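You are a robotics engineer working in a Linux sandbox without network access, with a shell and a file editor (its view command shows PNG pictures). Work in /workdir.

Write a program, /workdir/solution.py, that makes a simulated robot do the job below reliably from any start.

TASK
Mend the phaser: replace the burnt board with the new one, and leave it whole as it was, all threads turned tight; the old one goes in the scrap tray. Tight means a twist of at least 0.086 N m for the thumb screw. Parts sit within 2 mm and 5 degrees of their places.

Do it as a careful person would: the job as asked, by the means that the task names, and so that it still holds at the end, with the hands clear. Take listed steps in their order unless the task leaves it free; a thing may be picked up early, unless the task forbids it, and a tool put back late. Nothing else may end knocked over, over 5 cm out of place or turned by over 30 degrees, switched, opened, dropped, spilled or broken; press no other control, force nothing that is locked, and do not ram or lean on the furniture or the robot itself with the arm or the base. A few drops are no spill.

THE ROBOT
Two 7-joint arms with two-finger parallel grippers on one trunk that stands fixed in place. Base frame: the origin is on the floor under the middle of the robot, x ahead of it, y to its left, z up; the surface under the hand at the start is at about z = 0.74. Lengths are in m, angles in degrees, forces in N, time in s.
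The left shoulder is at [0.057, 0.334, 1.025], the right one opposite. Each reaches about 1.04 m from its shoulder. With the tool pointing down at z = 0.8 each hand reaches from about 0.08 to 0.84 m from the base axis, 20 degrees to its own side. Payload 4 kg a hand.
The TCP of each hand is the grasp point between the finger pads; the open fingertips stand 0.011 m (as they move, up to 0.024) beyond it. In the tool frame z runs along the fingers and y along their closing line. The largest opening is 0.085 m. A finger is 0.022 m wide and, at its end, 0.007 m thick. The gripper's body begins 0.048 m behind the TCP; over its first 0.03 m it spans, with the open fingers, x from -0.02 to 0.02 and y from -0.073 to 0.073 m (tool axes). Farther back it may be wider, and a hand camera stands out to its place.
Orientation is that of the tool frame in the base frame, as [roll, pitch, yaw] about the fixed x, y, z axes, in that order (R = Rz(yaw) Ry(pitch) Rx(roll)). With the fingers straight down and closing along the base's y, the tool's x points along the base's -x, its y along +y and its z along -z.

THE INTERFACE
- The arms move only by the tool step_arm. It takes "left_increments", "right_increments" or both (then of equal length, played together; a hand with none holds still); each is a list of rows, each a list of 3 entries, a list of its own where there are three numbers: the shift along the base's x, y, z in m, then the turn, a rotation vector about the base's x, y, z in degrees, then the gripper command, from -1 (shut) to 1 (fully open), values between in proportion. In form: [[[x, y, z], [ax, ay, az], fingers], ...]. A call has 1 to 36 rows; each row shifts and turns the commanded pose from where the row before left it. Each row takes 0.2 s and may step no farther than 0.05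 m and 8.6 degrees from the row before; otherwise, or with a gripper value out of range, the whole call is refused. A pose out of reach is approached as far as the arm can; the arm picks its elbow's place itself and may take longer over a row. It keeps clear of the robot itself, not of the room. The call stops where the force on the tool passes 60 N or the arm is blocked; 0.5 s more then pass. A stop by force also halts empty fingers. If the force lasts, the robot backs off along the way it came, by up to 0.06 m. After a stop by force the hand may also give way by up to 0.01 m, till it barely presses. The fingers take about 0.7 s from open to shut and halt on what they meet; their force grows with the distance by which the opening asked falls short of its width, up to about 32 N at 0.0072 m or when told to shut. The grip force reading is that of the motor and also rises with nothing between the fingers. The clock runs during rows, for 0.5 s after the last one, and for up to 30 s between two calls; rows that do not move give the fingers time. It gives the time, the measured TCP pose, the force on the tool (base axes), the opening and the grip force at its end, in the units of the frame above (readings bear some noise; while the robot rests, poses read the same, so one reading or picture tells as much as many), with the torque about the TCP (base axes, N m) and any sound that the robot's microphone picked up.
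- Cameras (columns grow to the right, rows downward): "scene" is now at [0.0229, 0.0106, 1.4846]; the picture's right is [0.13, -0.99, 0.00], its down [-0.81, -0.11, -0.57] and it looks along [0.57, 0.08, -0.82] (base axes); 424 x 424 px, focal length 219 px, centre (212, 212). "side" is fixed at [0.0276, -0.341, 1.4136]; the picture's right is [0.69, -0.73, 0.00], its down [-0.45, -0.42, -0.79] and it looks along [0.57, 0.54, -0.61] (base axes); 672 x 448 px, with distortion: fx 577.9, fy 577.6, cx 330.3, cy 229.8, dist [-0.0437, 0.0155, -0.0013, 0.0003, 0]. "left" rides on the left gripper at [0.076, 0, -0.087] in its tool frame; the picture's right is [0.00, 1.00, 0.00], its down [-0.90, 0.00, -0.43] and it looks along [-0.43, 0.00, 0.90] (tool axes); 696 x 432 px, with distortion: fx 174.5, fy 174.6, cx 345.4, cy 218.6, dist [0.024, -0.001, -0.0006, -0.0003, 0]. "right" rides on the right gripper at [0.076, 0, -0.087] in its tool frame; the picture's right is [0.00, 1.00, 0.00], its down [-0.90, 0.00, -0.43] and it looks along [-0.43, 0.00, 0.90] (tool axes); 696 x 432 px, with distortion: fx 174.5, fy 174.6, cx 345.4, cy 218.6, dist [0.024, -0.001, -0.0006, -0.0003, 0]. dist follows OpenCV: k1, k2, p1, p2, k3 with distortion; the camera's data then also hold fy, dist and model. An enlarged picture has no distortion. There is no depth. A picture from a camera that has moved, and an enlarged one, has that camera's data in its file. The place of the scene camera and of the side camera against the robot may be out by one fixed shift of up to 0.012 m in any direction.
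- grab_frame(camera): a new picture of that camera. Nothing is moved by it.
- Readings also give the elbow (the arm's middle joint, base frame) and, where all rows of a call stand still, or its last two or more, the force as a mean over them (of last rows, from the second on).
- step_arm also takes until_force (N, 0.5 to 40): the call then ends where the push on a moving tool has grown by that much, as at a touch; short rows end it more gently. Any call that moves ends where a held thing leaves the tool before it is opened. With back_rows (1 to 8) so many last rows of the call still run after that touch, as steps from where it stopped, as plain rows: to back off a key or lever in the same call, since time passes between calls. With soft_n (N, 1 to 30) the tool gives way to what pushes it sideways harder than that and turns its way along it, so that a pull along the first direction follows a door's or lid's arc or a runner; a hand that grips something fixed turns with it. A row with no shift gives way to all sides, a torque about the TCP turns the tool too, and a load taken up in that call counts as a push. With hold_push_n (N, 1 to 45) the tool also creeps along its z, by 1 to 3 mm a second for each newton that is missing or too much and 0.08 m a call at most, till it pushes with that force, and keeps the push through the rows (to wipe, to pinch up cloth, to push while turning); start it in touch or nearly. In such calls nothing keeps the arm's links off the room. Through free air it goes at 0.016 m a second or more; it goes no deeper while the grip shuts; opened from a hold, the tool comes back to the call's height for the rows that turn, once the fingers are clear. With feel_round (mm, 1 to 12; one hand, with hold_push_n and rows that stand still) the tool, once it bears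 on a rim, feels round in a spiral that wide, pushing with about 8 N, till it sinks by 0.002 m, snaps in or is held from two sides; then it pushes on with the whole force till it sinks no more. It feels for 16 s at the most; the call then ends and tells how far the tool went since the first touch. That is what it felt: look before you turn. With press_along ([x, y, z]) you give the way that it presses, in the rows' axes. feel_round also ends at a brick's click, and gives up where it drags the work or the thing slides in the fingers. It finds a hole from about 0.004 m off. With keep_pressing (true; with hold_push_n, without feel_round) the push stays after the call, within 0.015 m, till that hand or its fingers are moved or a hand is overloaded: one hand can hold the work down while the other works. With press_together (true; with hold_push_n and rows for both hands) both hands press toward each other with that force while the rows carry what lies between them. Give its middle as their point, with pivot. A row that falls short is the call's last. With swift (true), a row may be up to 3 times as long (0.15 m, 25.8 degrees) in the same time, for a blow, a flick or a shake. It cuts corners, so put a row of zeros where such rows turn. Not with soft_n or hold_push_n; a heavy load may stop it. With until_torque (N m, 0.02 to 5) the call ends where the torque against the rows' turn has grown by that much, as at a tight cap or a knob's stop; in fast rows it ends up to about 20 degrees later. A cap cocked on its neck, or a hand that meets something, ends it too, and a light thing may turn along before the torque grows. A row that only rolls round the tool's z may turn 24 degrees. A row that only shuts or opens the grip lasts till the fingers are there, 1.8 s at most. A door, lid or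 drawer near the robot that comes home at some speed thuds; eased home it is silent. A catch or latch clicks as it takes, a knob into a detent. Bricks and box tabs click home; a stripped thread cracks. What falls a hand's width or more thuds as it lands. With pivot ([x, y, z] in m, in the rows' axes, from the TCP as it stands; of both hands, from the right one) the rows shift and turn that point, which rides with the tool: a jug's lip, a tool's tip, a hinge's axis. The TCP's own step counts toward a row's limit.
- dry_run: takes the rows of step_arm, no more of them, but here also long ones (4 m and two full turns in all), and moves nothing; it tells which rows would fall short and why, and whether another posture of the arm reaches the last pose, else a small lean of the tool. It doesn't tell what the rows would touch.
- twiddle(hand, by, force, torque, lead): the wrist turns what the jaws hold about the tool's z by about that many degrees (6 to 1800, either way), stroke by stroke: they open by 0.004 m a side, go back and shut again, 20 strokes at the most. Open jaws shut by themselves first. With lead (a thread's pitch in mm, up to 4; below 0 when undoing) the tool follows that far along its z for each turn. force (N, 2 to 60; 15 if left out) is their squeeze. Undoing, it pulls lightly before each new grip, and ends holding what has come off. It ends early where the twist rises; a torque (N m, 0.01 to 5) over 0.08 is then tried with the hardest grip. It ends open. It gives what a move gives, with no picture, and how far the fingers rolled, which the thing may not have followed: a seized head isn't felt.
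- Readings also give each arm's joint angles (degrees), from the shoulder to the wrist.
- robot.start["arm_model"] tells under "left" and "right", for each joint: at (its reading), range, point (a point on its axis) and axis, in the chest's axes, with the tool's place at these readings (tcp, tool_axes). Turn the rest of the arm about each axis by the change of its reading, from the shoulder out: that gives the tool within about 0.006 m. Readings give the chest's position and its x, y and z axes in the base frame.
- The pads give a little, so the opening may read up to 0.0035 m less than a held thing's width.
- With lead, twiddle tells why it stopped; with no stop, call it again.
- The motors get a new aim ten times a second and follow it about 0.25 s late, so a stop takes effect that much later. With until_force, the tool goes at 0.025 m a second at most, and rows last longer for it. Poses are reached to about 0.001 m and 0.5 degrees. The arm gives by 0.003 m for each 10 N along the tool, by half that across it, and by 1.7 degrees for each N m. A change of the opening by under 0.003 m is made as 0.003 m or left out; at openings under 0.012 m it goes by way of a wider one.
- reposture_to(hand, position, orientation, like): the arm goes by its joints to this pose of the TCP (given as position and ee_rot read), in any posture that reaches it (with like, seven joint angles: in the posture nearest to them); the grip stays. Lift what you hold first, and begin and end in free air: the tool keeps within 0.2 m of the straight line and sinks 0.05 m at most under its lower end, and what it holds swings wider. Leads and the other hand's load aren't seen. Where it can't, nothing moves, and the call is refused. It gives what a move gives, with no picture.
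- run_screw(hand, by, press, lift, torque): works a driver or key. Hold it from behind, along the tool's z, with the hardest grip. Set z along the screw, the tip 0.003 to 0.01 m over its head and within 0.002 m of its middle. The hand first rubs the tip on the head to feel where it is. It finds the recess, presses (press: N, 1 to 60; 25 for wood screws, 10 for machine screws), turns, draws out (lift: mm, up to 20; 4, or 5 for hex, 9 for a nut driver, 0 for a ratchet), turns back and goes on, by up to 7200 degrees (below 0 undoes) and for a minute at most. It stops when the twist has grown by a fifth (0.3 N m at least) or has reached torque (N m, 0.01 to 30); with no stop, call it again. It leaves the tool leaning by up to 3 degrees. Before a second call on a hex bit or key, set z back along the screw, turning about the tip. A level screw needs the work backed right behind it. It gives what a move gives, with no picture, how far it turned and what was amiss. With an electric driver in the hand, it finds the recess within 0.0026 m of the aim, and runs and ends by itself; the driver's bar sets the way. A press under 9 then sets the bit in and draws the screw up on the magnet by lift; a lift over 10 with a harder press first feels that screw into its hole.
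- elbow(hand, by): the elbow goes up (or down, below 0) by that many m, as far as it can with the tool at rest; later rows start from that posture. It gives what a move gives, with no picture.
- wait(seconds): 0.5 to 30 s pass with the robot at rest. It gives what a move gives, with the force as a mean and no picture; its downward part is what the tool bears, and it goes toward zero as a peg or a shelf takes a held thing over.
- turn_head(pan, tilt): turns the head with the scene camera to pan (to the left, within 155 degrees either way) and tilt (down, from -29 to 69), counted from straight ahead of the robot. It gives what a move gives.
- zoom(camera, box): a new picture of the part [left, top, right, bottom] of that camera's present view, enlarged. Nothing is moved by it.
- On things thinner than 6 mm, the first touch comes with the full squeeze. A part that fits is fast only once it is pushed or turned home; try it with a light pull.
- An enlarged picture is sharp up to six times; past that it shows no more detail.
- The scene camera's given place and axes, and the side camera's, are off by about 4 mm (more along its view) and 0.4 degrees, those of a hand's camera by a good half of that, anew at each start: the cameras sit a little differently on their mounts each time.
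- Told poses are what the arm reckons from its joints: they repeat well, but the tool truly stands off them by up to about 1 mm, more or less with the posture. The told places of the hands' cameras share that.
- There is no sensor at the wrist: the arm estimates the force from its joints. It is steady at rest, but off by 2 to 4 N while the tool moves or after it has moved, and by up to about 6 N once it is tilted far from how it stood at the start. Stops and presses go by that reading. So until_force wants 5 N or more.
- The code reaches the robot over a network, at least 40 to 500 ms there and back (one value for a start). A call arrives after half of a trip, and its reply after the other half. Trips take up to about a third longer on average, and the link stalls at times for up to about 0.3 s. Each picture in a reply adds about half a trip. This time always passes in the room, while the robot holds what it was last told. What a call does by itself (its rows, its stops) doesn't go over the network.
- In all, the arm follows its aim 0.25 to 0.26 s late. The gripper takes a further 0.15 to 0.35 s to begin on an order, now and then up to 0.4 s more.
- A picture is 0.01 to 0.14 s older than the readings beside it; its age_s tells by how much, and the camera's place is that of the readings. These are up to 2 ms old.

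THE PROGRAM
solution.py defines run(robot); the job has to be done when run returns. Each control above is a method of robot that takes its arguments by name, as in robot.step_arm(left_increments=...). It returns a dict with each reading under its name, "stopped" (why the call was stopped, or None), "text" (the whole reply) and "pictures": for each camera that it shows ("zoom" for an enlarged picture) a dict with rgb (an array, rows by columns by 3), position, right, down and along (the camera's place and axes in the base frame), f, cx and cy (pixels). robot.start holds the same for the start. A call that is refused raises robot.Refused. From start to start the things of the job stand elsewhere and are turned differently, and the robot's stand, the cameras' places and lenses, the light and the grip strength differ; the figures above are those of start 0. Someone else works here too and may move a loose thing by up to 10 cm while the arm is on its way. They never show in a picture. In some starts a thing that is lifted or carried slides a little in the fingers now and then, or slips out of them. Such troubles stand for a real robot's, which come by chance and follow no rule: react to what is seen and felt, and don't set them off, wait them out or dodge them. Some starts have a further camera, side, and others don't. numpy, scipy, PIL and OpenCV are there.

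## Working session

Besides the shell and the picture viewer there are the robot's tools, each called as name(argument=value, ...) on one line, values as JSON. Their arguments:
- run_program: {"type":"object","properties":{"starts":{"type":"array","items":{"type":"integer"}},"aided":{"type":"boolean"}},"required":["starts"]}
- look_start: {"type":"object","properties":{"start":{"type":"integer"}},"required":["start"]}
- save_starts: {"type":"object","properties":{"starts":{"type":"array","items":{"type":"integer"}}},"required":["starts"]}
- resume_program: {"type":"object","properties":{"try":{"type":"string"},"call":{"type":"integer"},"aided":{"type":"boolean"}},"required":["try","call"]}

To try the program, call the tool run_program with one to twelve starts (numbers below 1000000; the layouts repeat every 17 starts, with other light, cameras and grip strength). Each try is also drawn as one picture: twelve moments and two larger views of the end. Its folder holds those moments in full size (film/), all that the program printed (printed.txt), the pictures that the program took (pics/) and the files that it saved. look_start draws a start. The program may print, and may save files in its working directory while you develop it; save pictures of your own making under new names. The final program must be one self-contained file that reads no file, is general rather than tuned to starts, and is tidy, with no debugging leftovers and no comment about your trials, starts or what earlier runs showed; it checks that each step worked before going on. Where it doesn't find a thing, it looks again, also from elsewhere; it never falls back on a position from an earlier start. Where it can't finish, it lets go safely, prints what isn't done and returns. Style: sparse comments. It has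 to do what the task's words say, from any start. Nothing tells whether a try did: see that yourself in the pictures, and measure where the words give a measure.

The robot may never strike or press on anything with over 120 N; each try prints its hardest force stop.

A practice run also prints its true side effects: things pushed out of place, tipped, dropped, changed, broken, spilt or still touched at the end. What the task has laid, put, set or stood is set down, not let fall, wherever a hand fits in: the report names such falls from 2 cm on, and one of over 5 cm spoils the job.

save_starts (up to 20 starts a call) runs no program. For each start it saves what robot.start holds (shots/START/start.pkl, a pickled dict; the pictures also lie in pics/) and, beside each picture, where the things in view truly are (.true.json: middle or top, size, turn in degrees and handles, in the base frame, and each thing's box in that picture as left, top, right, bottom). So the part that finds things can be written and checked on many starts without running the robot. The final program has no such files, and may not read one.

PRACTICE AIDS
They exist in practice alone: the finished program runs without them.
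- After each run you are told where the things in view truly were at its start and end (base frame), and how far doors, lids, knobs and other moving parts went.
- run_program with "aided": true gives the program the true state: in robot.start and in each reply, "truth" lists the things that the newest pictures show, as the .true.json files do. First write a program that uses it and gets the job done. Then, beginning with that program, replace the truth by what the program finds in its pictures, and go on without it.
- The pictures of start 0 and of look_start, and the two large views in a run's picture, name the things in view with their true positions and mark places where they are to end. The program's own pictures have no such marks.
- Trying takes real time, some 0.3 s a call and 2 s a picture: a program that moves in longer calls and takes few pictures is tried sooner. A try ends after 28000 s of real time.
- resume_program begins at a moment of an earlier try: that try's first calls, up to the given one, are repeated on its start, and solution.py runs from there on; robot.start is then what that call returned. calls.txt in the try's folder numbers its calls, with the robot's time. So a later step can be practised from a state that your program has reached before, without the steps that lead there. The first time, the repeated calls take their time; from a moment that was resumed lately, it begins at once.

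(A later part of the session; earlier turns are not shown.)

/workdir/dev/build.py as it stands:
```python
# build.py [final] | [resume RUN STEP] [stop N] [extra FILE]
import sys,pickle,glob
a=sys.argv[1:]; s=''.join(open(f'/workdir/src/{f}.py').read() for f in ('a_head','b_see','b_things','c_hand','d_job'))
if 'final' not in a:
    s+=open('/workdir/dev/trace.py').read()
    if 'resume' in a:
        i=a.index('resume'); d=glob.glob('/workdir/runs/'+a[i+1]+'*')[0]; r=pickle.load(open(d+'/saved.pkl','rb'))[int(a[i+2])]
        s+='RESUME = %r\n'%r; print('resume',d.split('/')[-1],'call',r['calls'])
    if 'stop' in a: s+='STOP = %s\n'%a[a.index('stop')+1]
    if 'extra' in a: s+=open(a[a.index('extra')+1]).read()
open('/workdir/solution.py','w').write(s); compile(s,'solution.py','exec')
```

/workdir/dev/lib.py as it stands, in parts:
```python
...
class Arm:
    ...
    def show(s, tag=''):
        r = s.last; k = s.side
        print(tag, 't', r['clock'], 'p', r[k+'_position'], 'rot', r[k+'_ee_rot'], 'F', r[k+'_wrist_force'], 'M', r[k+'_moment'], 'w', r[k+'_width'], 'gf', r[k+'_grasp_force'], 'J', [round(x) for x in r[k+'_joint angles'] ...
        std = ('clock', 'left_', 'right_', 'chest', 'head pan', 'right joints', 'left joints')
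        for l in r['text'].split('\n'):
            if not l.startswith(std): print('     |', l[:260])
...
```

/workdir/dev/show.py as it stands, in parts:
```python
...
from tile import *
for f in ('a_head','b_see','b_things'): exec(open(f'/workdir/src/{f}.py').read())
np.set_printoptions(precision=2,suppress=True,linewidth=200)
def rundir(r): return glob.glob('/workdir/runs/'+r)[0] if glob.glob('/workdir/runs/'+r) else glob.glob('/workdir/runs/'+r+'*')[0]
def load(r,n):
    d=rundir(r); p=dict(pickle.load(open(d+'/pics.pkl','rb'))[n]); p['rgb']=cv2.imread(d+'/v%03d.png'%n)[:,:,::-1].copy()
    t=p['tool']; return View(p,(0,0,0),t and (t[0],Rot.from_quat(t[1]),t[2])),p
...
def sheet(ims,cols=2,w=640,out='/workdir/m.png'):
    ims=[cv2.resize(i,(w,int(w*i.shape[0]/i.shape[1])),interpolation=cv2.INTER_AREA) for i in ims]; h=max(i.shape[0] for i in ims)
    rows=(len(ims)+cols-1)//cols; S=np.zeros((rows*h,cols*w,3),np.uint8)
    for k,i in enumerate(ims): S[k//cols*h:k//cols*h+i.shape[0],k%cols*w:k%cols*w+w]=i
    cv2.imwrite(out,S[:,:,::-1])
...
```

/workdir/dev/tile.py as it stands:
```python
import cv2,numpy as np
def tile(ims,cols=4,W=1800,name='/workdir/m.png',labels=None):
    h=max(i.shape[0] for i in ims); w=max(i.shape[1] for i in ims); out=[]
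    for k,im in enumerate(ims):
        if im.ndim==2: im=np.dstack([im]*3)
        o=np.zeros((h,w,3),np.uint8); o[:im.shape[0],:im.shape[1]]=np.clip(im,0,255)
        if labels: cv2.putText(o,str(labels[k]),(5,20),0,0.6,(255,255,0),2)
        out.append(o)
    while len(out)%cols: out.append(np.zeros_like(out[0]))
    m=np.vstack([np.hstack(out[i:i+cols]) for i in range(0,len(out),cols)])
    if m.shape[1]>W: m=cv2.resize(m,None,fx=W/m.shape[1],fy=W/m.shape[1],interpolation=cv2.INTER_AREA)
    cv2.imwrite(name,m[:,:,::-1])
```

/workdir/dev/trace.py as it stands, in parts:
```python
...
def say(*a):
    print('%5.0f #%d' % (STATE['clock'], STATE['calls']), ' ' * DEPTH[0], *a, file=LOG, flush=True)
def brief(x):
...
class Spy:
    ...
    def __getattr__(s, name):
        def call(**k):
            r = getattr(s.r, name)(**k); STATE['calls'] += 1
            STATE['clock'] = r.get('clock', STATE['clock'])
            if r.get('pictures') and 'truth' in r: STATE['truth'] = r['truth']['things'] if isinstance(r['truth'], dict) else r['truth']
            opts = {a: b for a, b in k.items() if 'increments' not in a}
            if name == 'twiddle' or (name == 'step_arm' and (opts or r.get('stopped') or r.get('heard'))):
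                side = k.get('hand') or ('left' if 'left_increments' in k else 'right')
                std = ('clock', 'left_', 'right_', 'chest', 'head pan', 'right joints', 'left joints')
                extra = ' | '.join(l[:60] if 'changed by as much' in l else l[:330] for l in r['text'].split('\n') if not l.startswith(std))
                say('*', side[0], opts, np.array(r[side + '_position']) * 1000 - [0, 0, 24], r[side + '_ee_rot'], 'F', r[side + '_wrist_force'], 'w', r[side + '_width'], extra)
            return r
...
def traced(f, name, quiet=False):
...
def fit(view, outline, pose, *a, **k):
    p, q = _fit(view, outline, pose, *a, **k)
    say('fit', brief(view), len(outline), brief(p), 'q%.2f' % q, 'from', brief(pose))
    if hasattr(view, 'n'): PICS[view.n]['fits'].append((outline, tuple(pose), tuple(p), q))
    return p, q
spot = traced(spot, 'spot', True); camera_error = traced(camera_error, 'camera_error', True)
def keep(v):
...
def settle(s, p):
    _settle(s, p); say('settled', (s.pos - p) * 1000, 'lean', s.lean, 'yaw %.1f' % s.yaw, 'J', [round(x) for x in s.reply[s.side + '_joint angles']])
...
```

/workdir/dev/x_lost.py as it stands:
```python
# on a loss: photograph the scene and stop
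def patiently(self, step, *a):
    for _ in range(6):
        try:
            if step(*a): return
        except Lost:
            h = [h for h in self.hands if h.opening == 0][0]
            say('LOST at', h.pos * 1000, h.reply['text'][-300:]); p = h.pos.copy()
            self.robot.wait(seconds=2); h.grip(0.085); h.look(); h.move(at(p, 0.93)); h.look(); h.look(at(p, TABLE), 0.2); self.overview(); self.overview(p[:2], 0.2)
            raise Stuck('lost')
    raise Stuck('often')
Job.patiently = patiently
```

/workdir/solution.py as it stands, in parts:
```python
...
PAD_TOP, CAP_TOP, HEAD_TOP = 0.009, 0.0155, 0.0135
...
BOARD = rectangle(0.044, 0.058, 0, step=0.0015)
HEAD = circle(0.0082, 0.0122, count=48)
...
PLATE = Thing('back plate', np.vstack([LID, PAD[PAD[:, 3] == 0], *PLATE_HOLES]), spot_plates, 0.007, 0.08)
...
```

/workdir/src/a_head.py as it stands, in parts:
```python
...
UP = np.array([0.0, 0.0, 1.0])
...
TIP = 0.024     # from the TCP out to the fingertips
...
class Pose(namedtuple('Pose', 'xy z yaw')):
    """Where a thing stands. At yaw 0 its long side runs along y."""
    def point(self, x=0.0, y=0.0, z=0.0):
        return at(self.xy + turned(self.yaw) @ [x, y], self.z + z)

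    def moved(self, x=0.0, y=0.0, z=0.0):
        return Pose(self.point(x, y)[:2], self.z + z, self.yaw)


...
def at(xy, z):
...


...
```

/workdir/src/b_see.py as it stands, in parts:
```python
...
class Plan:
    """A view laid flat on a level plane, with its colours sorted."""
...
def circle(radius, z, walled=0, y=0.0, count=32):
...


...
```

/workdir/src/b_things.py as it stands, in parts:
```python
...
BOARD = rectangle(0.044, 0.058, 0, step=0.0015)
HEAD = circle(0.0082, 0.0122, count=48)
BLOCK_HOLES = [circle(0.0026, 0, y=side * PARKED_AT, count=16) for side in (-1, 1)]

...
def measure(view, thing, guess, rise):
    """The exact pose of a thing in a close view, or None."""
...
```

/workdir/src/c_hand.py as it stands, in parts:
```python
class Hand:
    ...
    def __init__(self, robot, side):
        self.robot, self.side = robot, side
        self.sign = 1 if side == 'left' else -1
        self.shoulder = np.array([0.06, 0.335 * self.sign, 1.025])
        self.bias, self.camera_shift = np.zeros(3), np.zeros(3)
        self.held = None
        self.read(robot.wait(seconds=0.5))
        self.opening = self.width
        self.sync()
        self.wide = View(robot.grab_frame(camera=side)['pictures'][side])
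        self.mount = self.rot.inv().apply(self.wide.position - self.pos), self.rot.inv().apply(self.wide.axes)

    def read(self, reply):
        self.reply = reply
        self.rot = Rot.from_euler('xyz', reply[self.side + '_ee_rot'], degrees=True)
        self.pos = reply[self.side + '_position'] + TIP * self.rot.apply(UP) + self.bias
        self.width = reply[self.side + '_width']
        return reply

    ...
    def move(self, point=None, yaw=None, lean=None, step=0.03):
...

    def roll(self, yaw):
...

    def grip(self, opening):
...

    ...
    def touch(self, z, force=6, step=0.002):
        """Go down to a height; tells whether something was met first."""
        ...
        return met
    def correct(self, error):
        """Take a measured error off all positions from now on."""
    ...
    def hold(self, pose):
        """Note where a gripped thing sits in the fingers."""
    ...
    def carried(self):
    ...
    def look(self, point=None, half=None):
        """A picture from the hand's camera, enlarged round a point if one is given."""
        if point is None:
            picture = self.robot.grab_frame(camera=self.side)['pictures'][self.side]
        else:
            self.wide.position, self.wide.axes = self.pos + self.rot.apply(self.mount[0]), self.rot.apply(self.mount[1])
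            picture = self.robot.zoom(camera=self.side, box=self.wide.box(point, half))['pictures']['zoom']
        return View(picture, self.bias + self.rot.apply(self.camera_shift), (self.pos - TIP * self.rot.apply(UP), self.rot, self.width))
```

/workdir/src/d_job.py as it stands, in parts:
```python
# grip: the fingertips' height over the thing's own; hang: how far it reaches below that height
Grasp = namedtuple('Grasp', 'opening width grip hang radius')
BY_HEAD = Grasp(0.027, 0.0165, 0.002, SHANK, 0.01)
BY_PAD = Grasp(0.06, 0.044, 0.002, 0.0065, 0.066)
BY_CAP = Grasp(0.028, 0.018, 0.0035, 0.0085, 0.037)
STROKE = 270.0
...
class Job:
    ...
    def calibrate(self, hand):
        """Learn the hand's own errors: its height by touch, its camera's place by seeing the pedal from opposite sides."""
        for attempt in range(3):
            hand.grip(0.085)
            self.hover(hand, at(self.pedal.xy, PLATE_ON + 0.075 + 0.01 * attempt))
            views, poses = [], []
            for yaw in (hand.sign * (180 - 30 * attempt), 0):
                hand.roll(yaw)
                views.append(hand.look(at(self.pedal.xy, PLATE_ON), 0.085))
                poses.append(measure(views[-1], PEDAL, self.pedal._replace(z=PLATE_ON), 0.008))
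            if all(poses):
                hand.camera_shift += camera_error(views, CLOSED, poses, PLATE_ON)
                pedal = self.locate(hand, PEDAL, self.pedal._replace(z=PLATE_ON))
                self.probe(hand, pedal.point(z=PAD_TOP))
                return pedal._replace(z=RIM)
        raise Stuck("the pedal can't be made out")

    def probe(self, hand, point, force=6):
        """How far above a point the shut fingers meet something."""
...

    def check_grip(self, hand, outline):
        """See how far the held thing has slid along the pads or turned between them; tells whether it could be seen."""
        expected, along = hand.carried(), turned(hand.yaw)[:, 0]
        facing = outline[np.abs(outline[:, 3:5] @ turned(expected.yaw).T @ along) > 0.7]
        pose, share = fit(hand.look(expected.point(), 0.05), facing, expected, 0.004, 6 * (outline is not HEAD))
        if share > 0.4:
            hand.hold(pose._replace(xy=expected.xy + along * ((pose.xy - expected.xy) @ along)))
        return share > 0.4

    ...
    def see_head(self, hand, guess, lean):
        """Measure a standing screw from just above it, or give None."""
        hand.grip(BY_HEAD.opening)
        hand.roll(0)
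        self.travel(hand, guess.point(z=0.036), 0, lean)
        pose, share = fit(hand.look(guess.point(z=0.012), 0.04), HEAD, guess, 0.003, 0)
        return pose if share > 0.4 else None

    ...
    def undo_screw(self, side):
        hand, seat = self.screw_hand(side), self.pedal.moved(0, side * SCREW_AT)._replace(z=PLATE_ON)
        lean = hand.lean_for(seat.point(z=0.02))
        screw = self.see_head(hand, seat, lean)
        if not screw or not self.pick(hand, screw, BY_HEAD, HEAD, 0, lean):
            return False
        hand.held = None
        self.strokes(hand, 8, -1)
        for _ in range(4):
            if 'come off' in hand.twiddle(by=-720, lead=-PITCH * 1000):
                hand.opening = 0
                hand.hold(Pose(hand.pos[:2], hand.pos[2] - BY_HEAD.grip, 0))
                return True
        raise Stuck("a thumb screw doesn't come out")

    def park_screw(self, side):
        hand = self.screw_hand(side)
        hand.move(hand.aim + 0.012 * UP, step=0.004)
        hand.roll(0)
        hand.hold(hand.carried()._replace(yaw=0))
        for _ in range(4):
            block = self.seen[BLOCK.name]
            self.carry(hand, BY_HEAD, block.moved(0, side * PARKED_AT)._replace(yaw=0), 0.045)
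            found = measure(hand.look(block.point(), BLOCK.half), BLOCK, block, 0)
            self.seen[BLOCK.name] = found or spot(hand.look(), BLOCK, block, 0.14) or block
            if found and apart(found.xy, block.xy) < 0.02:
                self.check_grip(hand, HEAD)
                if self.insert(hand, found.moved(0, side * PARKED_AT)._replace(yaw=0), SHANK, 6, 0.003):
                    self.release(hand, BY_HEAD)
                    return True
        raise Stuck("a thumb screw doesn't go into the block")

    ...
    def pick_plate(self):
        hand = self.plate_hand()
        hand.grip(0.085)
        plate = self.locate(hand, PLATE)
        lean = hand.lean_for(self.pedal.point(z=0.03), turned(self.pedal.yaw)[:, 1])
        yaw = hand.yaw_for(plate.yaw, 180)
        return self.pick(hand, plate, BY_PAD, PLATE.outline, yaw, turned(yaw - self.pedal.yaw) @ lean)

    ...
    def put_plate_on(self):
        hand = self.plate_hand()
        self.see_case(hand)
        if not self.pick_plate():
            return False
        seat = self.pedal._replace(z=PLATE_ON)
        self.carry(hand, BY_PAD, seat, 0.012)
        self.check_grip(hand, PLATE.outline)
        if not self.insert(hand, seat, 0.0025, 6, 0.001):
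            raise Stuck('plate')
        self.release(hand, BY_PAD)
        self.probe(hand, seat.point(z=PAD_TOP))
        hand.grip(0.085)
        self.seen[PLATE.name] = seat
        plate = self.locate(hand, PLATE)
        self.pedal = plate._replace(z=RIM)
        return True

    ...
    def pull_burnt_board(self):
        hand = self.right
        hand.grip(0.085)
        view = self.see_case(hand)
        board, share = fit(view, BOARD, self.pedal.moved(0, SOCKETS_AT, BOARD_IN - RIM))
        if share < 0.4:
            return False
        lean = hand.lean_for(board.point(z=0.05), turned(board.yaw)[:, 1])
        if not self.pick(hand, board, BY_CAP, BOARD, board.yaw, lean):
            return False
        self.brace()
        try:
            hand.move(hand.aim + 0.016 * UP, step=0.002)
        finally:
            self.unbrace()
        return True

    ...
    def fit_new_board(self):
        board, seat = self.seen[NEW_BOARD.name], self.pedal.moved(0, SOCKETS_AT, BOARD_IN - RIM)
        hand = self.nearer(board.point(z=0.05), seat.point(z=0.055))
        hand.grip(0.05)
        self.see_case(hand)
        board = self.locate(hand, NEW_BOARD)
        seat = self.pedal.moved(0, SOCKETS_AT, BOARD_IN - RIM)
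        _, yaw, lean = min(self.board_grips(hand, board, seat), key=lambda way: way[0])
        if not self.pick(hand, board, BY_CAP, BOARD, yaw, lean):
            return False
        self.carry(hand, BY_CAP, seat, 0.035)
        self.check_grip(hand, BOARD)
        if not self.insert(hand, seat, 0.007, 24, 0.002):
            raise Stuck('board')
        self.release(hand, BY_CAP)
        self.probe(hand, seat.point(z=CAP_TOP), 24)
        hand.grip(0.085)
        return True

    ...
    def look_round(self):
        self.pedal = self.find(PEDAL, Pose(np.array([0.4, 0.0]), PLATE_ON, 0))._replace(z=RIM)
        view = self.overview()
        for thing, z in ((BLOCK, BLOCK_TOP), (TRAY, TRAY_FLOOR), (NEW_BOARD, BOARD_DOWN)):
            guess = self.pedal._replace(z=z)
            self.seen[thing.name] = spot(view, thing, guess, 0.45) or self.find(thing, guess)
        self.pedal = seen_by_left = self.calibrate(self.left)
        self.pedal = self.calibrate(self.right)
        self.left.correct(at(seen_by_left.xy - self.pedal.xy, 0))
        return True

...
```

```bash
cd /workdir && cat > dev/ed.py <<'E'
import re
A,S,T,H,J=['/workdir/src/%s.py'%f for f in ('a_head','b_see','b_things','c_hand','d_job')]
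def sub(f,a,b,all=False):
    s=open(f).read(); assert a in s,(f,a); assert all or s.count(a)==1,('many',a); open(f,'w').write(s.replace(a,b))
def repl(f,name,new):
    s=open(f).read()
    m=re.search(r'^    def %s\(.*?(?=\n\n    def |\n\n    # |\n\n\n|\n\Z)'%name,s,re.S|re.M) or re.search(r'^def %s\(.*?(?=\n\n\n|\n\Z)'%name,s,re.S|re.M); assert m,name
    new=new.strip('\n'); open(f,'w').write(s[:m.start()]+new+s[m.end():] if new else s[:m.start()].rstrip('\n')+s[m.end():])
E
python - <<'E'
exec(open('/workdir/dev/ed.py').read())
sub(H,"self.bias, self.camera_shift = np.zeros(3), np.zeros(3)","self.camera_shift = np.zeros(3)")
sub(H," + TIP * self.rot.apply(UP) + self.bias"," + TIP * self.rot.apply(UP)")
repl(H,'correct','')
sub(H,"self.mount = self.rot.inv().apply(self.wide.position - self.pos), self.rot.inv().apply(self.wide.axes)",
"self.camera_axes = self.rot.inv().apply(self.wide.axes)\n        self.camera_offset = self.pos + self.rot.apply(CAMERA) - self.wide.position")
sub(H,"self.pos + self.rot.apply(self.mount[0]), self.rot.apply(self.mount[1])","self.pos + self.rot.apply(CAMERA), self.rot.apply(self.camera_axes)")
sub(H,"self.bias + self.rot.apply(self.camera_shift)","self.camera_offset + self.rot.apply(self.camera_shift)")
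sub(A,"REACH = ","CAMERA = np.array([0.0757, 0, -0.0872 - TIP])  # from the fingertips, in tool axes\nREACH = ")
sub(J,"""        self.pedal = seen_by_left = self.calibrate(self.left)
        self.pedal = self.calibrate(self.right)
        self.left.correct(at(seen_by_left.xy - self.pedal.xy, 0))
""","""        for hand in (self.left, self.right):
            self.pedal = self.calibrate(hand)
""")
sub(J,"                self.probe(hand, pedal.point(z=PAD_TOP))\n","")
sub(T,"HEAD = circle(0.0082, 0.0122, count=48)\n","")
s=open(T).read()+'''

def measure_head(view, guess, within):
    """The pose of an upright screw, known by the flat disc inside its head's knurled ring, or None."""
    plan = Plan(view, guess.xy, within + 0.009, guess.z + HEAD_TOP, 0.00015)
    rough = np.tanh(np.linalg.norm(np.concatenate(np.gradient(plan.logs, axis=(0, 1)), -1), axis=-1) / 0.04)
    radius = np.hypot(*np.mgrid[-56:57, -56:57]) * plan.cell
    ring, inside, disc = (cv2.filter2D(rough, -1, mask / mask.sum())[56:-56, 56:-56]
                          for mask in (abs(radius - 0.0077) < 0.0004, abs(radius - 0.0067) < 0.0003, radius < 0.007))
    score = ring - inside - disc
    best = np.unravel_index(score.argmax(), score.shape)
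    return Pose(plan.grid[56:, 56:][best][:2], guess.z, guess.yaw), score[best], ring[best], inside[best], disc[best]
'''
open(T,'w').write(s)
E
cat > dev/t4.py <<'E'
import sys; sys.argv=sys.argv[:1]; exec(open('/workdir/dev/show.py').read().split("if __name__")[0])
ims=[]
for r in ['020_start0','020_start2']+['021_start%d'%s for s in (0,1,3,4,10,13)]:
    P=pickle.load(open(rundir(r)+'/pics.pkl','rb')); out=[]
    for n,p in enumerate(P):
        for o,g,f,q in p['fits'][:1]:
            if len(o) not in(48,26,24,22,25): continue
            v,_=load(r,n); pose=Pose(*f); g=Pose(*g)
            m,sc,a,b,c=measure_head(v,g,0.004); neg=measure_head(v,g.moved(0.02,0.005),0.012)[1]
            out.append('%d%s(%.1f,%.1f)%.2f/%.2f'%(n,'H' if p['tool'][2]<0.02 else '',*(m.xy-pose.xy)*1000,sc,neg))
            if len(out) in(1,2,3):
                pl=Plan(v,m.xy,0.0105,m.z+0.0135,0.0001); im=np.clip(np.exp(pl.logs)-12,0,255).astype(np.uint8); im=np.ascontiguousarray(im.transpose(1,0,2))
                for a in range(0,360,15): cv2.circle(im,(int(105+74*np.cos(np.radians(a))),int(105+74*np.sin(np.radians(a)))),1,(0,255,255),-1)
                ims.append(im)
    print(r,' '.join(out))
sheet(ims,6,210)
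E
python dev/t4.py
```

```text
020_start0 8(-0.2,-0.0)0.50/0.08 9(-0.3,0.1)0.52/0.04 11H(-0.7,-0.6)0.26/-0.08 12(-0.2,0.0)0.50/0.01 13(-0.4,-0.1)0.50/-0.01 15H(-0.3,0.2)0.30/-0.14 37(-0.3,-0.0)0.42/-0.03 38(-0.4,0.3)0.35/-0.14 40H(-0.4,0.2)0.28/0.03
020_start2 8(-0.1,0.0)0.49/0.06 9(-0.4,0.0)0.48/0.04 11H(-1.7,-0.4)0.28/-0.09 12(-0.1,-0.1)0.47/-0.00 13(-0.4,-0.2)0.53/-0.01 15H(-0.4,-0.6)0.25/-0.13 33(-0.3,-0.1)0.40/0.01 34(-0.4,-0.1)0.40/-0.13 36H(-0.4,0.2)0.31/-0.02 38(-0.1,0.2)0.41/-0.01 39(-0.4,-0.0)0.42/-0.13 41H(-0.3,0.1)0.30/0.01
021_start0 8(-0.2,-0.1)0.44/0.03 9(-0.5,0.3)0.53/0.06 11H(-0.3,-0.2)0.30/-0.08 12(-0.1,0.0)0.49/-0.00 13(-0.4,-0.0)0.55/0.00 15H(-0.4,-0.0)0.30/-0.11
021_start1 10(-0.2,0.1)0.38/-0.02 11(-0.2,0.0)0.38/-0.01 13H(-0.4,0.1)0.21/-0.16 14(-0.1,0.0)0.40/-0.04 15(-0.3,-0.1)0.44/-0.05 17H(-0.4,0.1)0.19/-0.23
021_start3 8(-0.1,-0.1)0.54/0.12 9(-0.1,0.0)0.53/0.11 10(-0.1,-0.0)0.53/0.11 11(-0.1,-0.1)0.53/0.12 12(-0.6,0.2)0.64/0.11 14H(-1.7,-0.1)0.34/0.02 15(-0.2,0.0)0.56/0.05 16(-0.1,0.2)0.57/0.07 17(-0.1,-0.0)0.55/0.05 18(-0.1,-0.0)0.56/0.07 19(-0.0,-0.1)0.55/0.06 20(-0.0,-0.0)0.55/0.07 21(-0.6,0.1)0.64/0.06 23H(-1.7,0.1)0.37/-0.03
021_start4 8(-0.2,0.1)0.33/-0.06 9(-0.3,-0.1)0.38/-0.04 11H(-0.3,0.0)0.12/-0.16 12(0.0,0.3)0.38/-0.06 13(-0.3,0.0)0.42/-0.08 15H(-1.4,0.4)0.20/-0.21
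021_start10 8(-0.1,0.0)0.27/-0.00 9(-0.3,-0.1)0.29/-0.05 11H(-1.5,0.0)0.09/-0.20 12(-0.1,0.3)0.31/-0.05 13(-0.5,-0.1)0.36/-0.02 15H(-1.5,0.1)0.06/-0.19
021_start13 8(0.1,-0.0)0.55/0.08 9(-0.1,-0.0)0.56/0.09 10(-0.1,-0.1)0.56/0.09 11(0.0,-0.0)0.54/0.08 12(-0.0,-0.1)0.56/0.08 13(0.0,-0.1)0.54/0.08
```

View /workdir/m.png

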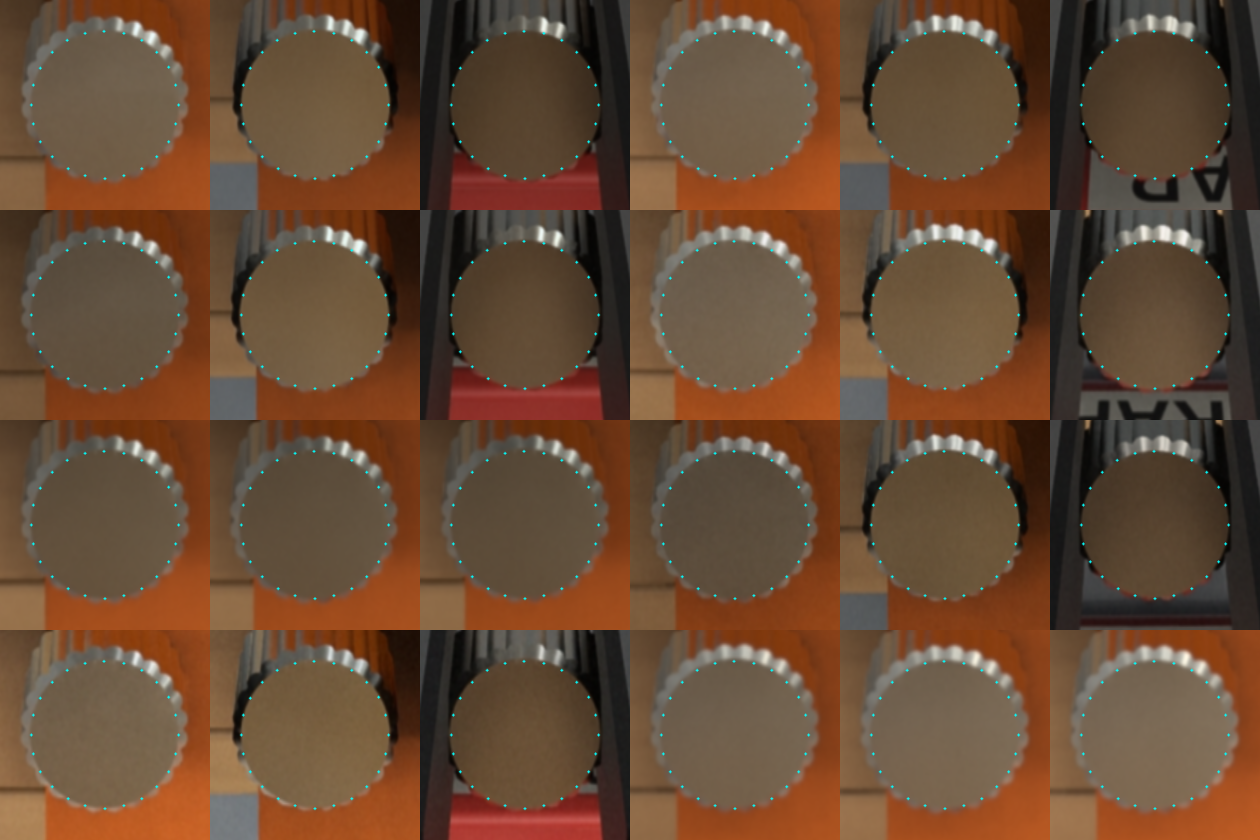

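```bash
cd /workdir && python - <<'E'
exec(open('/workdir/dev/ed.py').read())
repl(T,'measure_head','''
def measure_head(view, guess, within=0.004):
    """The pose of an upright screw, known by the flat disc inside its head's knurled ring, or None."""
    plan = Plan(view, guess.xy, within + 0.0084, guess.z + HEAD_TOP, 0.00015)
    slopes = np.gradient(cv2.GaussianBlur(plan.logs, (0, 0), 1), axis=(0, 1))
    rough = np.tanh(np.linalg.norm(np.concatenate(slopes, -1), axis=-1) / 0.04)
    radius = np.hypot(*np.mgrid[-56:57, -56:57]) * plan.cell
    ring, inside, disc = (cv2.filter2D(rough, -1, mask / mask.sum())[56:-56, 56:-56]
                          for mask in (abs(radius - 0.0077) < 0.0004, abs(radius - 0.0067) < 0.0003, radius < 0.007))
    score = ring - 0.7 * inside - 0.5 * disc
    best = np.unravel_index(score.argmax(), score.shape)
    SC.append(score[best])
    return guess._replace(xy=plan.grid[56:, 56:][best][:2]) if score[best] > 0.25 else None


def measure_near(outline):
    """A function that measures a thing near its expected pose, or gives None."""
    def near(view, guess):
        pose, share = fit(view, outline, guess, 0.004, 6)
        return pose if share > 0.35 else None
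    return near
''')
E
cat > dev/t4.py <<'E'
import sys; sys.argv=sys.argv[:1]; exec(open('/workdir/dev/show.py').read().split("if __name__")[0])
SC=[]
for r in ['020_start0','020_start2']+['021_start%d'%s for s in (0,1,3,4,10,13)]:
    P=pickle.load(open(rundir(r)+'/pics.pkl','rb')); pos=[];neg=[]
    for n,p in enumerate(P):
        for o,g,f,q in p['fits'][:1]:
            if len(o) not in(48,26,24,22,25): continue
            v,_=load(r,n); pose=Pose(*f); g=Pose(*g)
            measure_head(v,g); pos.append(SC[-1]); measure_head(v,g.moved(0.02,0.005),0.012); neg.append(SC[-1])
    print(r,'pos %.2f..%.2f neg %.2f'%(min(pos),max(pos),max(neg)))
E
python dev/t4.py
python - <<'E'
exec(open('/workdir/dev/ed.py').read())
sub(T,"    SC.append(score[best])\n","")
sub(J,"'opening width grip hang radius')","'opening width grip hang radius measure')")
sub(J,"SHANK, 0.01)","SHANK, 0.01, measure_head)")
sub(J,"0.0065, 0.066)","0.0065, 0.066, measure_near(PLATE.outline))")
sub(J,"0.0085, 0.037)","0.0085, 0.037, measure_near(BOARD))")
repl(J,'pick','''
    def pick(self, hand, pose, grasp, yaw, lean):
        """Grip a thing that has just been measured; tells whether it is held."""
        hand.grip(grasp.opening)
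        hand.roll(yaw)
        hand.move(pose.point(z=grasp.grip + 0.022), yaw, lean)
        if not hand.touch(pose.z + grasp.grip, 8, 0.004) and grasp.measure(hand.look(pose.point(), 0.05), pose):
            hand.settle(pose.point(z=grasp.grip))
            hand.grip(0)
            if abs(hand.width - grasp.width) < 0.003:
                hand.hold(pose)
                return True
            hand.grip(grasp.opening)
        hand.move(pose.point(z=grasp.grip + 0.03))
        return False
''')
repl(J,'check_grip','''
    def check_grip(self, hand, grasp):
        """See where the held thing sits in the fingers now; tells whether it could be seen."""
        view = hand.look(hand.carried().point(), 0.05)
        pose = grasp.measure(view, hand.carried())
        if pose:
            hand.hold(pose)
        return pose is not None
''')
sub(J,"""        pose, share = fit(hand.look(guess.point(z=0.012), 0.04), HEAD, guess, 0.003, 0)
        return pose if share > 0.4 else None""","""        return measure_head(hand.look(guess.point(z=0.012), 0.04), guess)""")
sub(J,"BY_HEAD, HEAD, 0","BY_HEAD, 0",True); sub(J,"check_grip(hand, HEAD)","check_grip(hand, BY_HEAD)",True)
sub(J,"BY_PAD, PLATE.outline,","BY_PAD,"); sub(J,"check_grip(hand, PLATE.outline)","check_grip(hand, BY_PAD)")
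sub(J,"BY_CAP, BOARD,","BY_CAP,",True); sub(J,"check_grip(hand, BOARD)","check_grip(hand, BY_CAP)")
sub(H,"""            picture = self.robot.grab_frame(camera=self.side)['pictures'][self.side]
""","""            picture = self.read(self.robot.grab_frame(camera=self.side))['pictures'][self.side]
""") if 0 else None
s=open('/workdir/dev/trace.py').read()
s=s.replace("spot = traced(spot,","""_mh = measure_head
def measure_head(view, guess, *a):
    p = _mh(view, guess, *a); say('head', brief(view), brief(p), 'from', brief(guess))
    if p and hasattr(view, 'n'): PICS[view.n]['fits'].append((circle(0.0074, HEAD_TOP), tuple(guess), tuple(p), 1))
    return p
BY_HEAD = BY_HEAD._replace(measure=measure_head)
spot = traced(spot,""")
s=s.replace("            opts = {","            if name == 'zoom' and STATE['calls'] < 10: say('zoom keys', list(r))\n            opts = {")
open('/workdir/dev/trace.py','w').write(s)
E
python dev/build.py extra dev/x_lost.py
```

```text
020_start0 pos 0.58..0.76 neg 0.24
020_start2 pos 0.57..0.76 neg 0.25
021_start0 pos 0.61..0.79 neg 0.26
021_start1 pos 0.58..0.74 neg 0.23
021_start3 pos 0.61..0.80 neg 0.30
021_start4 pos 0.55..0.74 neg 0.23
021_start10 pos 0.57..0.72 neg 0.21
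021_start13 pos 0.70..0.71 neg 0.29
```

run_program(starts=[0,1,3,4,6,9,10,13], aided=true)

```text
start 0: the program ran to its end; ended at 790 s after 301 calls; force stops 0; side effects: none; picture: runs/022_start0/film.png
truly, at the start (base frame, m): back plate middle [0.55, 0.04, 0.813], turned -90.0 degrees; new board middle [0.582, 0.253, 0.752], turned 123.0 degrees; thumb screw middle [0.55, 0.093, 0.813], turned -90.0 degrees; thumb screw middle [0.55, -0.012, 0.813], turned -90.0 degrees; scrap top [0.612, -0.143, 0.744], turned -90.0 degrees; screw block middle [0.505, -0.13, 0.749], turned -90.0 degrees; pole piece middle [0.532, -0.246, 0.759], turned -90.0 degrees; pole piece middle [0.568, -0.246, 0.759], turned -90.0 degrees; pole piece middle [0.532, -0.278, 0.759], turned -90.0 degrees; scrap tray middle [0.612, -0.143, 0.751], turned -90.0 degrees; pole piece middle [0.568, -0.278, 0.759], turned -90.0 degrees; pole piece middle [0.532, -0.31, 0.759], turned -90.0 degrees; phaser pedal middle [0.55, 0.04, 0.783], turned -90.0 degrees; pole piece middle [0.568, -0.31, 0.759], turned -90.0 degrees; pole block middle [0.55, -0.294, 0.748], turned -90.0 degrees; pole piece middle [0.532, -0.342, 0.759], turned -90.0 degrees
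truly, at the end (base frame, m): back plate middle [0.55, 0.04, 0.813], turned -89.0 degrees; new board middle [0.55, 0.054, 0.792], turned -90.0 degrees; thumb screw middle [0.55, 0.092, 0.813], turned 63.0 degrees; thumb screw middle [0.55, -0.013, 0.813], turned 46.0 degrees; burnt board middle [0.604, -0.143, 0.756], turned -90.0 degrees; scrap top [0.612, -0.143, 0.744], turned -90.0 degrees; pole piece middle [0.532, -0.342, 0.759], turned -90.0 degrees; pole piece middle [0.532, -0.31, 0.759], turned -90.0 degrees; bone top nut middle [0.515, 0.451, 0.753], turned 0.0 degrees; pole piece middle [0.532, -0.278, 0.759], turned -90.0 degrees; bush nut middle [0.495, 0.499, 0.752], turned -39.0 degrees; pole piece middle [0.532, -0.246, 0.759], turned -90.0 degrees; pole piece middle [0.568, -0.342, 0.759], turned -90.0 degrees; pole piece middle [0.568, -0.31, 0.759], turned -90.0 degrees; pole block middle [0.55, -0.294, 0.748], turned -90.0 degrees; pole piece middle [0.568, -0.278, 0.759], turned -90.0 degrees
ran through at 790 s

start 1: the program ran to its end; ended at 862 s after 325 calls; force stops 0; side effects: none; picture: runs/022_start1/film.png
truly, at the start (base frame, m): back plate middle [0.65, -0.06, 0.813], turned -90.0 degrees; new board middle [0.7, 0.105, 0.752], turned -19.0 degrees; thumb screw middle [0.65, -0.007, 0.813], turned -90.0 degrees; thumb screw middle [0.65, -0.112, 0.813], turned -90.0 degrees; scrap top [0.712, -0.243, 0.744], turned -90.0 degrees; screw block middle [0.605, -0.23, 0.749], turned -90.0 degrees; pole piece middle [0.632, -0.346, 0.759], turned -90.0 degrees; pole piece middle [0.632, -0.378, 0.759], turned -90.0 degrees; pole piece middle [0.632, -0.41, 0.759], turned -90.0 degrees; pole piece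 middle [0.668, -0.346, 0.759], turned -90.0 degrees; pole piece middle [0.668, -0.378, 0.759], turned -90.0 degrees; phaser pedal middle [0.65, -0.06, 0.783], turned -90.0 degrees; pole piece middle [0.632, -0.442, 0.759], turned -90.0 degrees; pole block middle [0.65, -0.394, 0.748], turned -90.0 degrees; pole piece middle [0.668, -0.41, 0.759], turned -90.0 degrees; bone top nut middle [0.615, 0.351, 0.753], turned 0.0 degrees
truly, at the end (base frame, m): back plate middle [0.649, -0.059, 0.813], turned -90.0 degrees; new board middle [0.65, -0.045, 0.792], turned -90.0 degrees; thumb screw middle [0.649, -0.007, 0.813], turned 63.0 degrees; thumb screw middle [0.65, -0.112, 0.813], turned 57.0 degrees; burnt board middle [0.694, -0.243, 0.756], turned -90.0 degrees; scrap top [0.712, -0.243, 0.744], turned -90.0 degrees; ukulele neck middle [0.51, 0.548, 0.767], turned -90.0 degrees; neck stand middle [0.51, 0.532, 0.748], turned -90.0 degrees; bush nut middle [0.595, 0.399, 0.752], turned -39.0 degrees; bush nut middle [0.595, 0.441, 0.752], turned -56.0 degrees; bone top nut middle [0.615, 0.351, 0.753], turned 0.0 degrees; pole piece middle [0.632, -0.346, 0.759], turned -90.0 degrees; pole piece middle [0.632, -0.378, 0.759], turned -90.0 degrees; bush nut middle [0.595, 0.483, 0.752], turned -73.0 degrees; pole piece middle [0.632, -0.41, 0.759], turned -90.0 degrees; bush washer middle [0.633, 0.399, 0.757], turned -90.0 degrees
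ran through at 862 s

start 3: the program ran to its end; ended at 342 s after 115 calls; force stops 0; side effects: none; picture: runs/022_start3/film.png
truly, at the start (base frame, m): back plate middle [0.6, -0.01, 0.813], turned -90.0 degrees; new board middle [0.663, 0.225, 0.752], turned -143.0 degrees; thumb screw middle [0.6, 0.043, 0.813], turned -90.0 degrees; thumb screw middle [0.6, -0.062, 0.813], turned -90.0 degrees; scrap top [0.662, -0.193, 0.744], turned -90.0 degrees; screw block middle [0.555, -0.18, 0.749], turned -90.0 degrees; phaser pedal middle [0.6, -0.01, 0.783], turned -90.0 degrees; pole piece middle [0.582, -0.296, 0.759], turned -90.0 degrees; pole piece middle [0.582, -0.328, 0.759], turned -90.0 degrees; pole piece middle [0.618, -0.296, 0.759], turned -90.0 degrees; pole piece middle [0.582, -0.36, 0.759], turned -90.0 degrees; pole piece middle [0.618, -0.328, 0.759], turned -90.0 degrees; scrap tray middle [0.662, -0.193, 0.751], turned -90.0 degrees; pole block middle [0.6, -0.344, 0.748], turned -90.0 degrees; pole piece middle [0.618, -0.36, 0.759], turned -90.0 degrees; pole piece middle [0.582, -0.392, 0.759], turned -90.0 degrees
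truly, at the end (base frame, m): back plate middle [0.452, -0.01, 0.748], turned -89.0 degrees; new board middle [0.663, 0.225, 0.752], turned -143.0 degrees; thumb screw middle [0.557, -0.157, 0.759], turned 90.0 degrees; thumb screw middle [0.556, -0.202, 0.759], turned 88.0 degrees; burnt board middle [0.601, 0.004, 0.792], turned -90.0 degrees; scrap top [0.662, -0.193, 0.744], turned -90.0 degrees; bush nut middle [0.545, 0.449, 0.752], turned -39.0 degrees; bone top nut middle [0.565, 0.401, 0.753], turned 0.0 degrees; pole piece middle [0.582, -0.36, 0.759], turned -90.0 degrees; pole piece middle [0.582, -0.328, 0.759], turned -90.0 degrees; pole piece middle [0.582, -0.392, 0.759], turned -90.0 degrees; pole piece middle [0.582, -0.296, 0.759], turned -90.0 degrees; bush nut middle [0.545, 0.491, 0.752], turned -56.0 degrees; ukulele neck middle [0.46, 0.598, 0.767], turned -90.0 degrees; bush washer middle [0.583, 0.449, 0.757], turned -90.0 degrees; pole block middle [0.6, -0.344, 0.748], turned -90.0 degrees
EXC Stuck('lost')

start 4: the program ran to its end; ended at 372 s after 123 calls; force stops 0; side effects: none; picture: runs/022_start4/film.png
truly, at the start (base frame, m): back plate middle [0.7, -0.06, 0.813], turned -90.0 degrees; new board middle [0.589, 0.098, 0.752], turned 140.0 degrees; thumb screw middle [0.7, -0.007, 0.813], turned -90.0 degrees; thumb screw middle [0.7, -0.112, 0.813], turned -90.0 degrees; scrap top [0.762, -0.243, 0.744], turned -90.0 degrees; screw block middle [0.655, -0.23, 0.749], turned -90.0 degrees; pole piece middle [0.682, -0.346, 0.759], turned -90.0 degrees; pole piece middle [0.682, -0.378, 0.759], turned -90.0 degrees; pole piece middle [0.682, -0.41, 0.759], turned -90.0 degrees; pole piece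 middle [0.718, -0.346, 0.759], turned -90.0 degrees; pole piece middle [0.718, -0.378, 0.759], turned -90.0 degrees; pole piece middle [0.682, -0.442, 0.759], turned -90.0 degrees; pole block middle [0.7, -0.394, 0.748], turned -90.0 degrees; pole piece middle [0.718, -0.41, 0.759], turned -90.0 degrees; phaser pedal middle [0.7, -0.06, 0.783], turned -90.0 degrees; pole piece middle [0.718, -0.442, 0.759], turned -90.0 degrees
truly, at the end (base frame, m): back plate middle [0.558, -0.053, 0.748], turned -101.0 degrees; new board middle [0.589, 0.098, 0.752], turned 140.0 degrees; thumb screw middle [0.655, -0.207, 0.759], turned 104.0 degrees; thumb screw middle [0.655, -0.251, 0.759], turned 92.0 degrees; burnt board middle [0.7, -0.046, 0.792], turned -90.0 degrees; scrap top [0.762, -0.243, 0.744], turned -90.0 degrees; ukulele neck middle [0.56, 0.548, 0.767], turned -90.0 degrees; neck stand middle [0.56, 0.532, 0.748], turned -90.0 degrees; bush nut middle [0.645, 0.399, 0.752], turned -39.0 degrees; bush nut middle [0.645, 0.441, 0.752], turned -56.0 degrees; bone top nut middle [0.665, 0.351, 0.753], turned 0.0 degrees; bush nut middle [0.645, 0.483, 0.752], turned -73.0 degrees; pole piece middle [0.682, -0.346, 0.759], turned -90.0 degrees; pole piece middle [0.682, -0.378, 0.759], turned -90.0 degrees; pole piece middle [0.682, -0.41, 0.759], turned -90.0 degrees; bush washer middle [0.683, 0.399, 0.757], turned -90.0 degrees
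EXC Stuck('lost')

start 6: the program ran to its end; ended at 870 s after 337 calls; force stops 0; side effects: none; picture: runs/022_start6/film.png
truly, at the start (base frame, m): back plate middle [0.65, 0.04, 0.813], turned -90.0 degrees; new board middle [0.488, 0.09, 0.752], turned 104.0 degrees; thumb screw middle [0.65, 0.093, 0.813], turned -90.0 degrees; thumb screw middle [0.65, -0.013, 0.813], turned -90.0 degrees; scrap top [0.712, -0.143, 0.744], turned -90.0 degrees; pole piece middle [0.632, -0.246, 0.759], turned -90.0 degrees; screw block middle [0.605, -0.13, 0.749], turned -90.0 degrees; pole piece middle [0.632, -0.278, 0.759], turned -90.0 degrees; pole piece middle [0.632, -0.31, 0.759], turned -90.0 degrees; pole piece middle [0.668, -0.246, 0.759], turned -90.0 degrees; pole piece middle [0.668, -0.278, 0.759], turned -90.0 degrees; pole piece middle [0.632, -0.342, 0.759], turned -90.0 degrees; pole block middle [0.65, -0.294, 0.748], turned -90.0 degrees; pole piece middle [0.668, -0.31, 0.759], turned -90.0 degrees; pole piece middle [0.668, -0.342, 0.759], turned -90.0 degrees; scrap tray middle [0.712, -0.143, 0.751], turned -90.0 degrees
truly, at the end (base frame, m): back plate middle [0.65, 0.041, 0.813], turned -90.0 degrees; new board middle [0.65, 0.054, 0.792], turned -90.0 degrees; thumb screw middle [0.649, 0.093, 0.813], turned 150.0 degrees; thumb screw middle [0.65, -0.012, 0.813], turned 48.0 degrees; burnt board middle [0.695, -0.144, 0.756], turned -90.0 degrees; scrap top [0.712, -0.143, 0.744], turned -90.0 degrees; pole piece middle [0.632, -0.342, 0.759], turned -90.0 degrees; pole piece middle [0.632, -0.31, 0.759], turned -90.0 degrees; bone top nut middle [0.615, 0.451, 0.753], turned 0.0 degrees; bush nut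 middle [0.595, 0.499, 0.752], turned -39.0 degrees; pole piece middle [0.632, -0.278, 0.759], turned -90.0 degrees; pole piece middle [0.632, -0.246, 0.759], turned -90.0 degrees; bush nut middle [0.595, 0.541, 0.752], turned -56.0 degrees; pole piece middle [0.668, -0.342, 0.759], turned -90.0 degrees; pole block middle [0.65, -0.294, 0.748], turned -90.0 degrees; bush washer middle [0.633, 0.499, 0.757], turned -90.0 degrees
ran through at 870 s

start 9: the program ran to its end; ended at 41 s after 30 calls; force stops 0; side effects: none; picture: runs/022_start9/film.png
truly, at the start (base frame, m): back plate middle [0.7, -0.11, 0.813], turned -90.0 degrees; new board middle [0.602, 0.044, 0.752], turned 147.0 degrees; thumb screw middle [0.7, -0.057, 0.813], turned -90.0 degrees; thumb screw middle [0.7, -0.162, 0.813], turned -90.0 degrees; scrap top [0.762, -0.293, 0.744], turned -90.0 degrees; screw block middle [0.655, -0.28, 0.749], turned -90.0 degrees; pole piece middle [0.682, -0.396, 0.759], turned -90.0 degrees; pole piece middle [0.682, -0.428, 0.759], turned -90.0 degrees; pole piece middle [0.682, -0.46, 0.759], turned -90.0 degrees; pole piece middle [0.718, -0.396, 0.759], turned -90.0 degrees; pole piece middle [0.718, -0.428, 0.759], turned -90.0 degrees; pole piece middle [0.682, -0.492, 0.759], turned -90.0 degrees; pole block middle [0.7, -0.444, 0.748], turned -90.0 degrees; phaser pedal middle [0.7, -0.11, 0.783], turned -90.0 degrees; bone top nut middle [0.665, 0.301, 0.753], turned 0.0 degrees; pole piece middle [0.718, -0.46, 0.759], turned -90.0 degrees
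truly, at the end (base frame, m): back plate middle [0.7, -0.11, 0.813], turned -90.0 degrees; new board middle [0.602, 0.044, 0.752], turned 147.0 degrees; thumb screw middle [0.7, -0.057, 0.813], turned -90.0 degrees; thumb screw middle [0.7, -0.162, 0.813], turned -90.0 degrees; scrap top [0.762, -0.293, 0.744], turned -90.0 degrees; phaser pedal middle [0.7, -0.11, 0.783], turned -90.0 degrees; screw block middle [0.655, -0.28, 0.749], turned -90.0 degrees; scrap tray middle [0.762, -0.293, 0.751], turned -90.0 degrees; leaflet middle [1.0, -0.075, 0.873], turned -99.0 degrees; pole piece middle [0.718, -0.396, 0.759], turned -90.0 degrees; pole piece middle [0.682, -0.396, 0.759], turned -90.0 degrees; pole piece middle [0.718, -0.428, 0.759], turned -90.0 degrees; pole piece middle [0.682, -0.428, 0.759], turned -90.0 degrees; pole block middle [0.7, -0.444, 0.748], turned -90.0 degrees; maple spacer middle [0.786, -0.448, 0.754], turned -90.0 degrees; pole piece middle [0.718, -0.46, 0.759], turned -90.0 degrees
EXC Stuck("the pedal can't be made out")

start 10: the program ran to its end; ended at 488 s after 216 calls; force stops 0; side effects: fp board is still touched; picture: runs/022_start10/film.png
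truly, at the start (base frame, m): back plate middle [0.7, -0.06, 0.813], turned -90.0 degrees; new board middle [0.716, 0.142, 0.752], turned -166.0 degrees; thumb screw middle [0.7, -0.007, 0.813], turned -90.0 degrees; thumb screw middle [0.7, -0.112, 0.813], turned -90.0 degrees; scrap top [0.762, -0.243, 0.744], turned -90.0 degrees; bone top nut middle [0.665, 0.351, 0.753], turned 0.0 degrees; screw block middle [0.655, -0.23, 0.749], turned -90.0 degrees; bush nut middle [0.645, 0.399, 0.752], turned -39.0 degrees
truly, at the end (base frame, m): back plate middle [0.558, -0.042, 0.748], turned -90.0 degrees; new board middle [0.701, -0.048, 0.802], turned -89.0 degrees; thumb screw middle [0.656, -0.208, 0.759], turned 93.0 degrees; thumb screw middle [0.656, -0.252, 0.759], turned 90.0 degrees; burnt board middle [0.748, -0.242, 0.756], turned -90.0 degrees; scrap top [0.762, -0.243, 0.744], turned -90.0 degrees; phaser pedal middle [0.699, -0.059, 0.783], turned -90.0 degrees; screw block middle [0.656, -0.23, 0.749], turned -90.0 degrees; scrap tray middle [0.762, -0.243, 0.751], turned -90.0 degrees; leaflet middle [0.933, -0.047, 0.873], turned -90.0 degrees; pole piece middle [0.682, -0.346, 0.759], turned -90.0 degrees; pole piece middle [0.718, -0.346, 0.759], turned -90.0 degrees; pole piece middle [0.682, -0.378, 0.759], turned -90.0 degrees; pole piece middle [0.718, -0.378, 0.759], turned -90.0 degrees; pole block middle [0.7, -0.394, 0.748], turned -90.0 degrees; maple spacer middle [0.786, -0.398, 0.754], turned -90.0 degrees
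EXC Stuck('board')

start 13: the program ran to its end; ended at 953 s after 334 calls; force stops 0; side effects: none; picture: runs/022_start13/film.png
truly, at the start (base frame, m): back plate middle [0.65, 0.09, 0.813], turned -90.0 degrees; new board middle [0.506, 0.11, 0.752], turned -31.0 degrees; thumb screw middle [0.65, 0.143, 0.813], turned -90.0 degrees; thumb screw middle [0.65, 0.037, 0.813], turned -90.0 degrees; scrap top [0.712, -0.093, 0.744], turned -90.0 degrees; phaser pedal middle [0.65, 0.09, 0.783], turned -90.0 degrees; pole piece middle [0.632, -0.196, 0.759], turned -90.0 degrees; screw block middle [0.605, -0.08, 0.749], turned -90.0 degrees; pole piece middle [0.632, -0.228, 0.759], turned -90.0 degrees; pole piece middle [0.632, -0.26, 0.759], turned -90.0 degrees; pole piece middle [0.668, -0.196, 0.759], turned -90.0 degrees; bone top nut middle [0.615, 0.501, 0.753], turned 0.0 degrees; pole piece middle [0.632, -0.292, 0.759], turned -90.0 degrees; pole piece middle [0.668, -0.228, 0.759], turned -90.0 degrees; pole block middle [0.65, -0.244, 0.748], turned -90.0 degrees; pole piece middle [0.668, -0.26, 0.759], turned -90.0 degrees
truly, at the end (base frame, m): back plate middle [0.649, 0.091, 0.813], turned -90.0 degrees; new board middle [0.65, 0.104, 0.792], turned -90.0 degrees; thumb screw middle [0.649, 0.143, 0.813], turned 147.0 degrees; thumb screw middle [0.65, 0.038, 0.813], turned 56.0 degrees; burnt board middle [0.703, -0.093, 0.756], turned -91.0 degrees; scrap top [0.712, -0.093, 0.744], turned -90.0 degrees; pole piece middle [0.632, -0.26, 0.759], turned -90.0 degrees; bone top nut middle [0.615, 0.501, 0.753], turned 0.0 degrees; pole piece middle [0.632, -0.228, 0.759], turned -90.0 degrees; bush nut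 middle [0.595, 0.549, 0.752], turned -39.0 degrees; pole piece middle [0.632, -0.196, 0.759], turned -90.0 degrees; pole block middle [0.65, -0.244, 0.748], turned -90.0 degrees; bush washer middle [0.633, 0.549, 0.757], turned -90.0 degrees; pole piece middle [0.668, -0.228, 0.759], turned -90.0 degrees; bush nut middle [0.595, 0.591, 0.752], turned -56.0 degrees
ran through at 952 s
```

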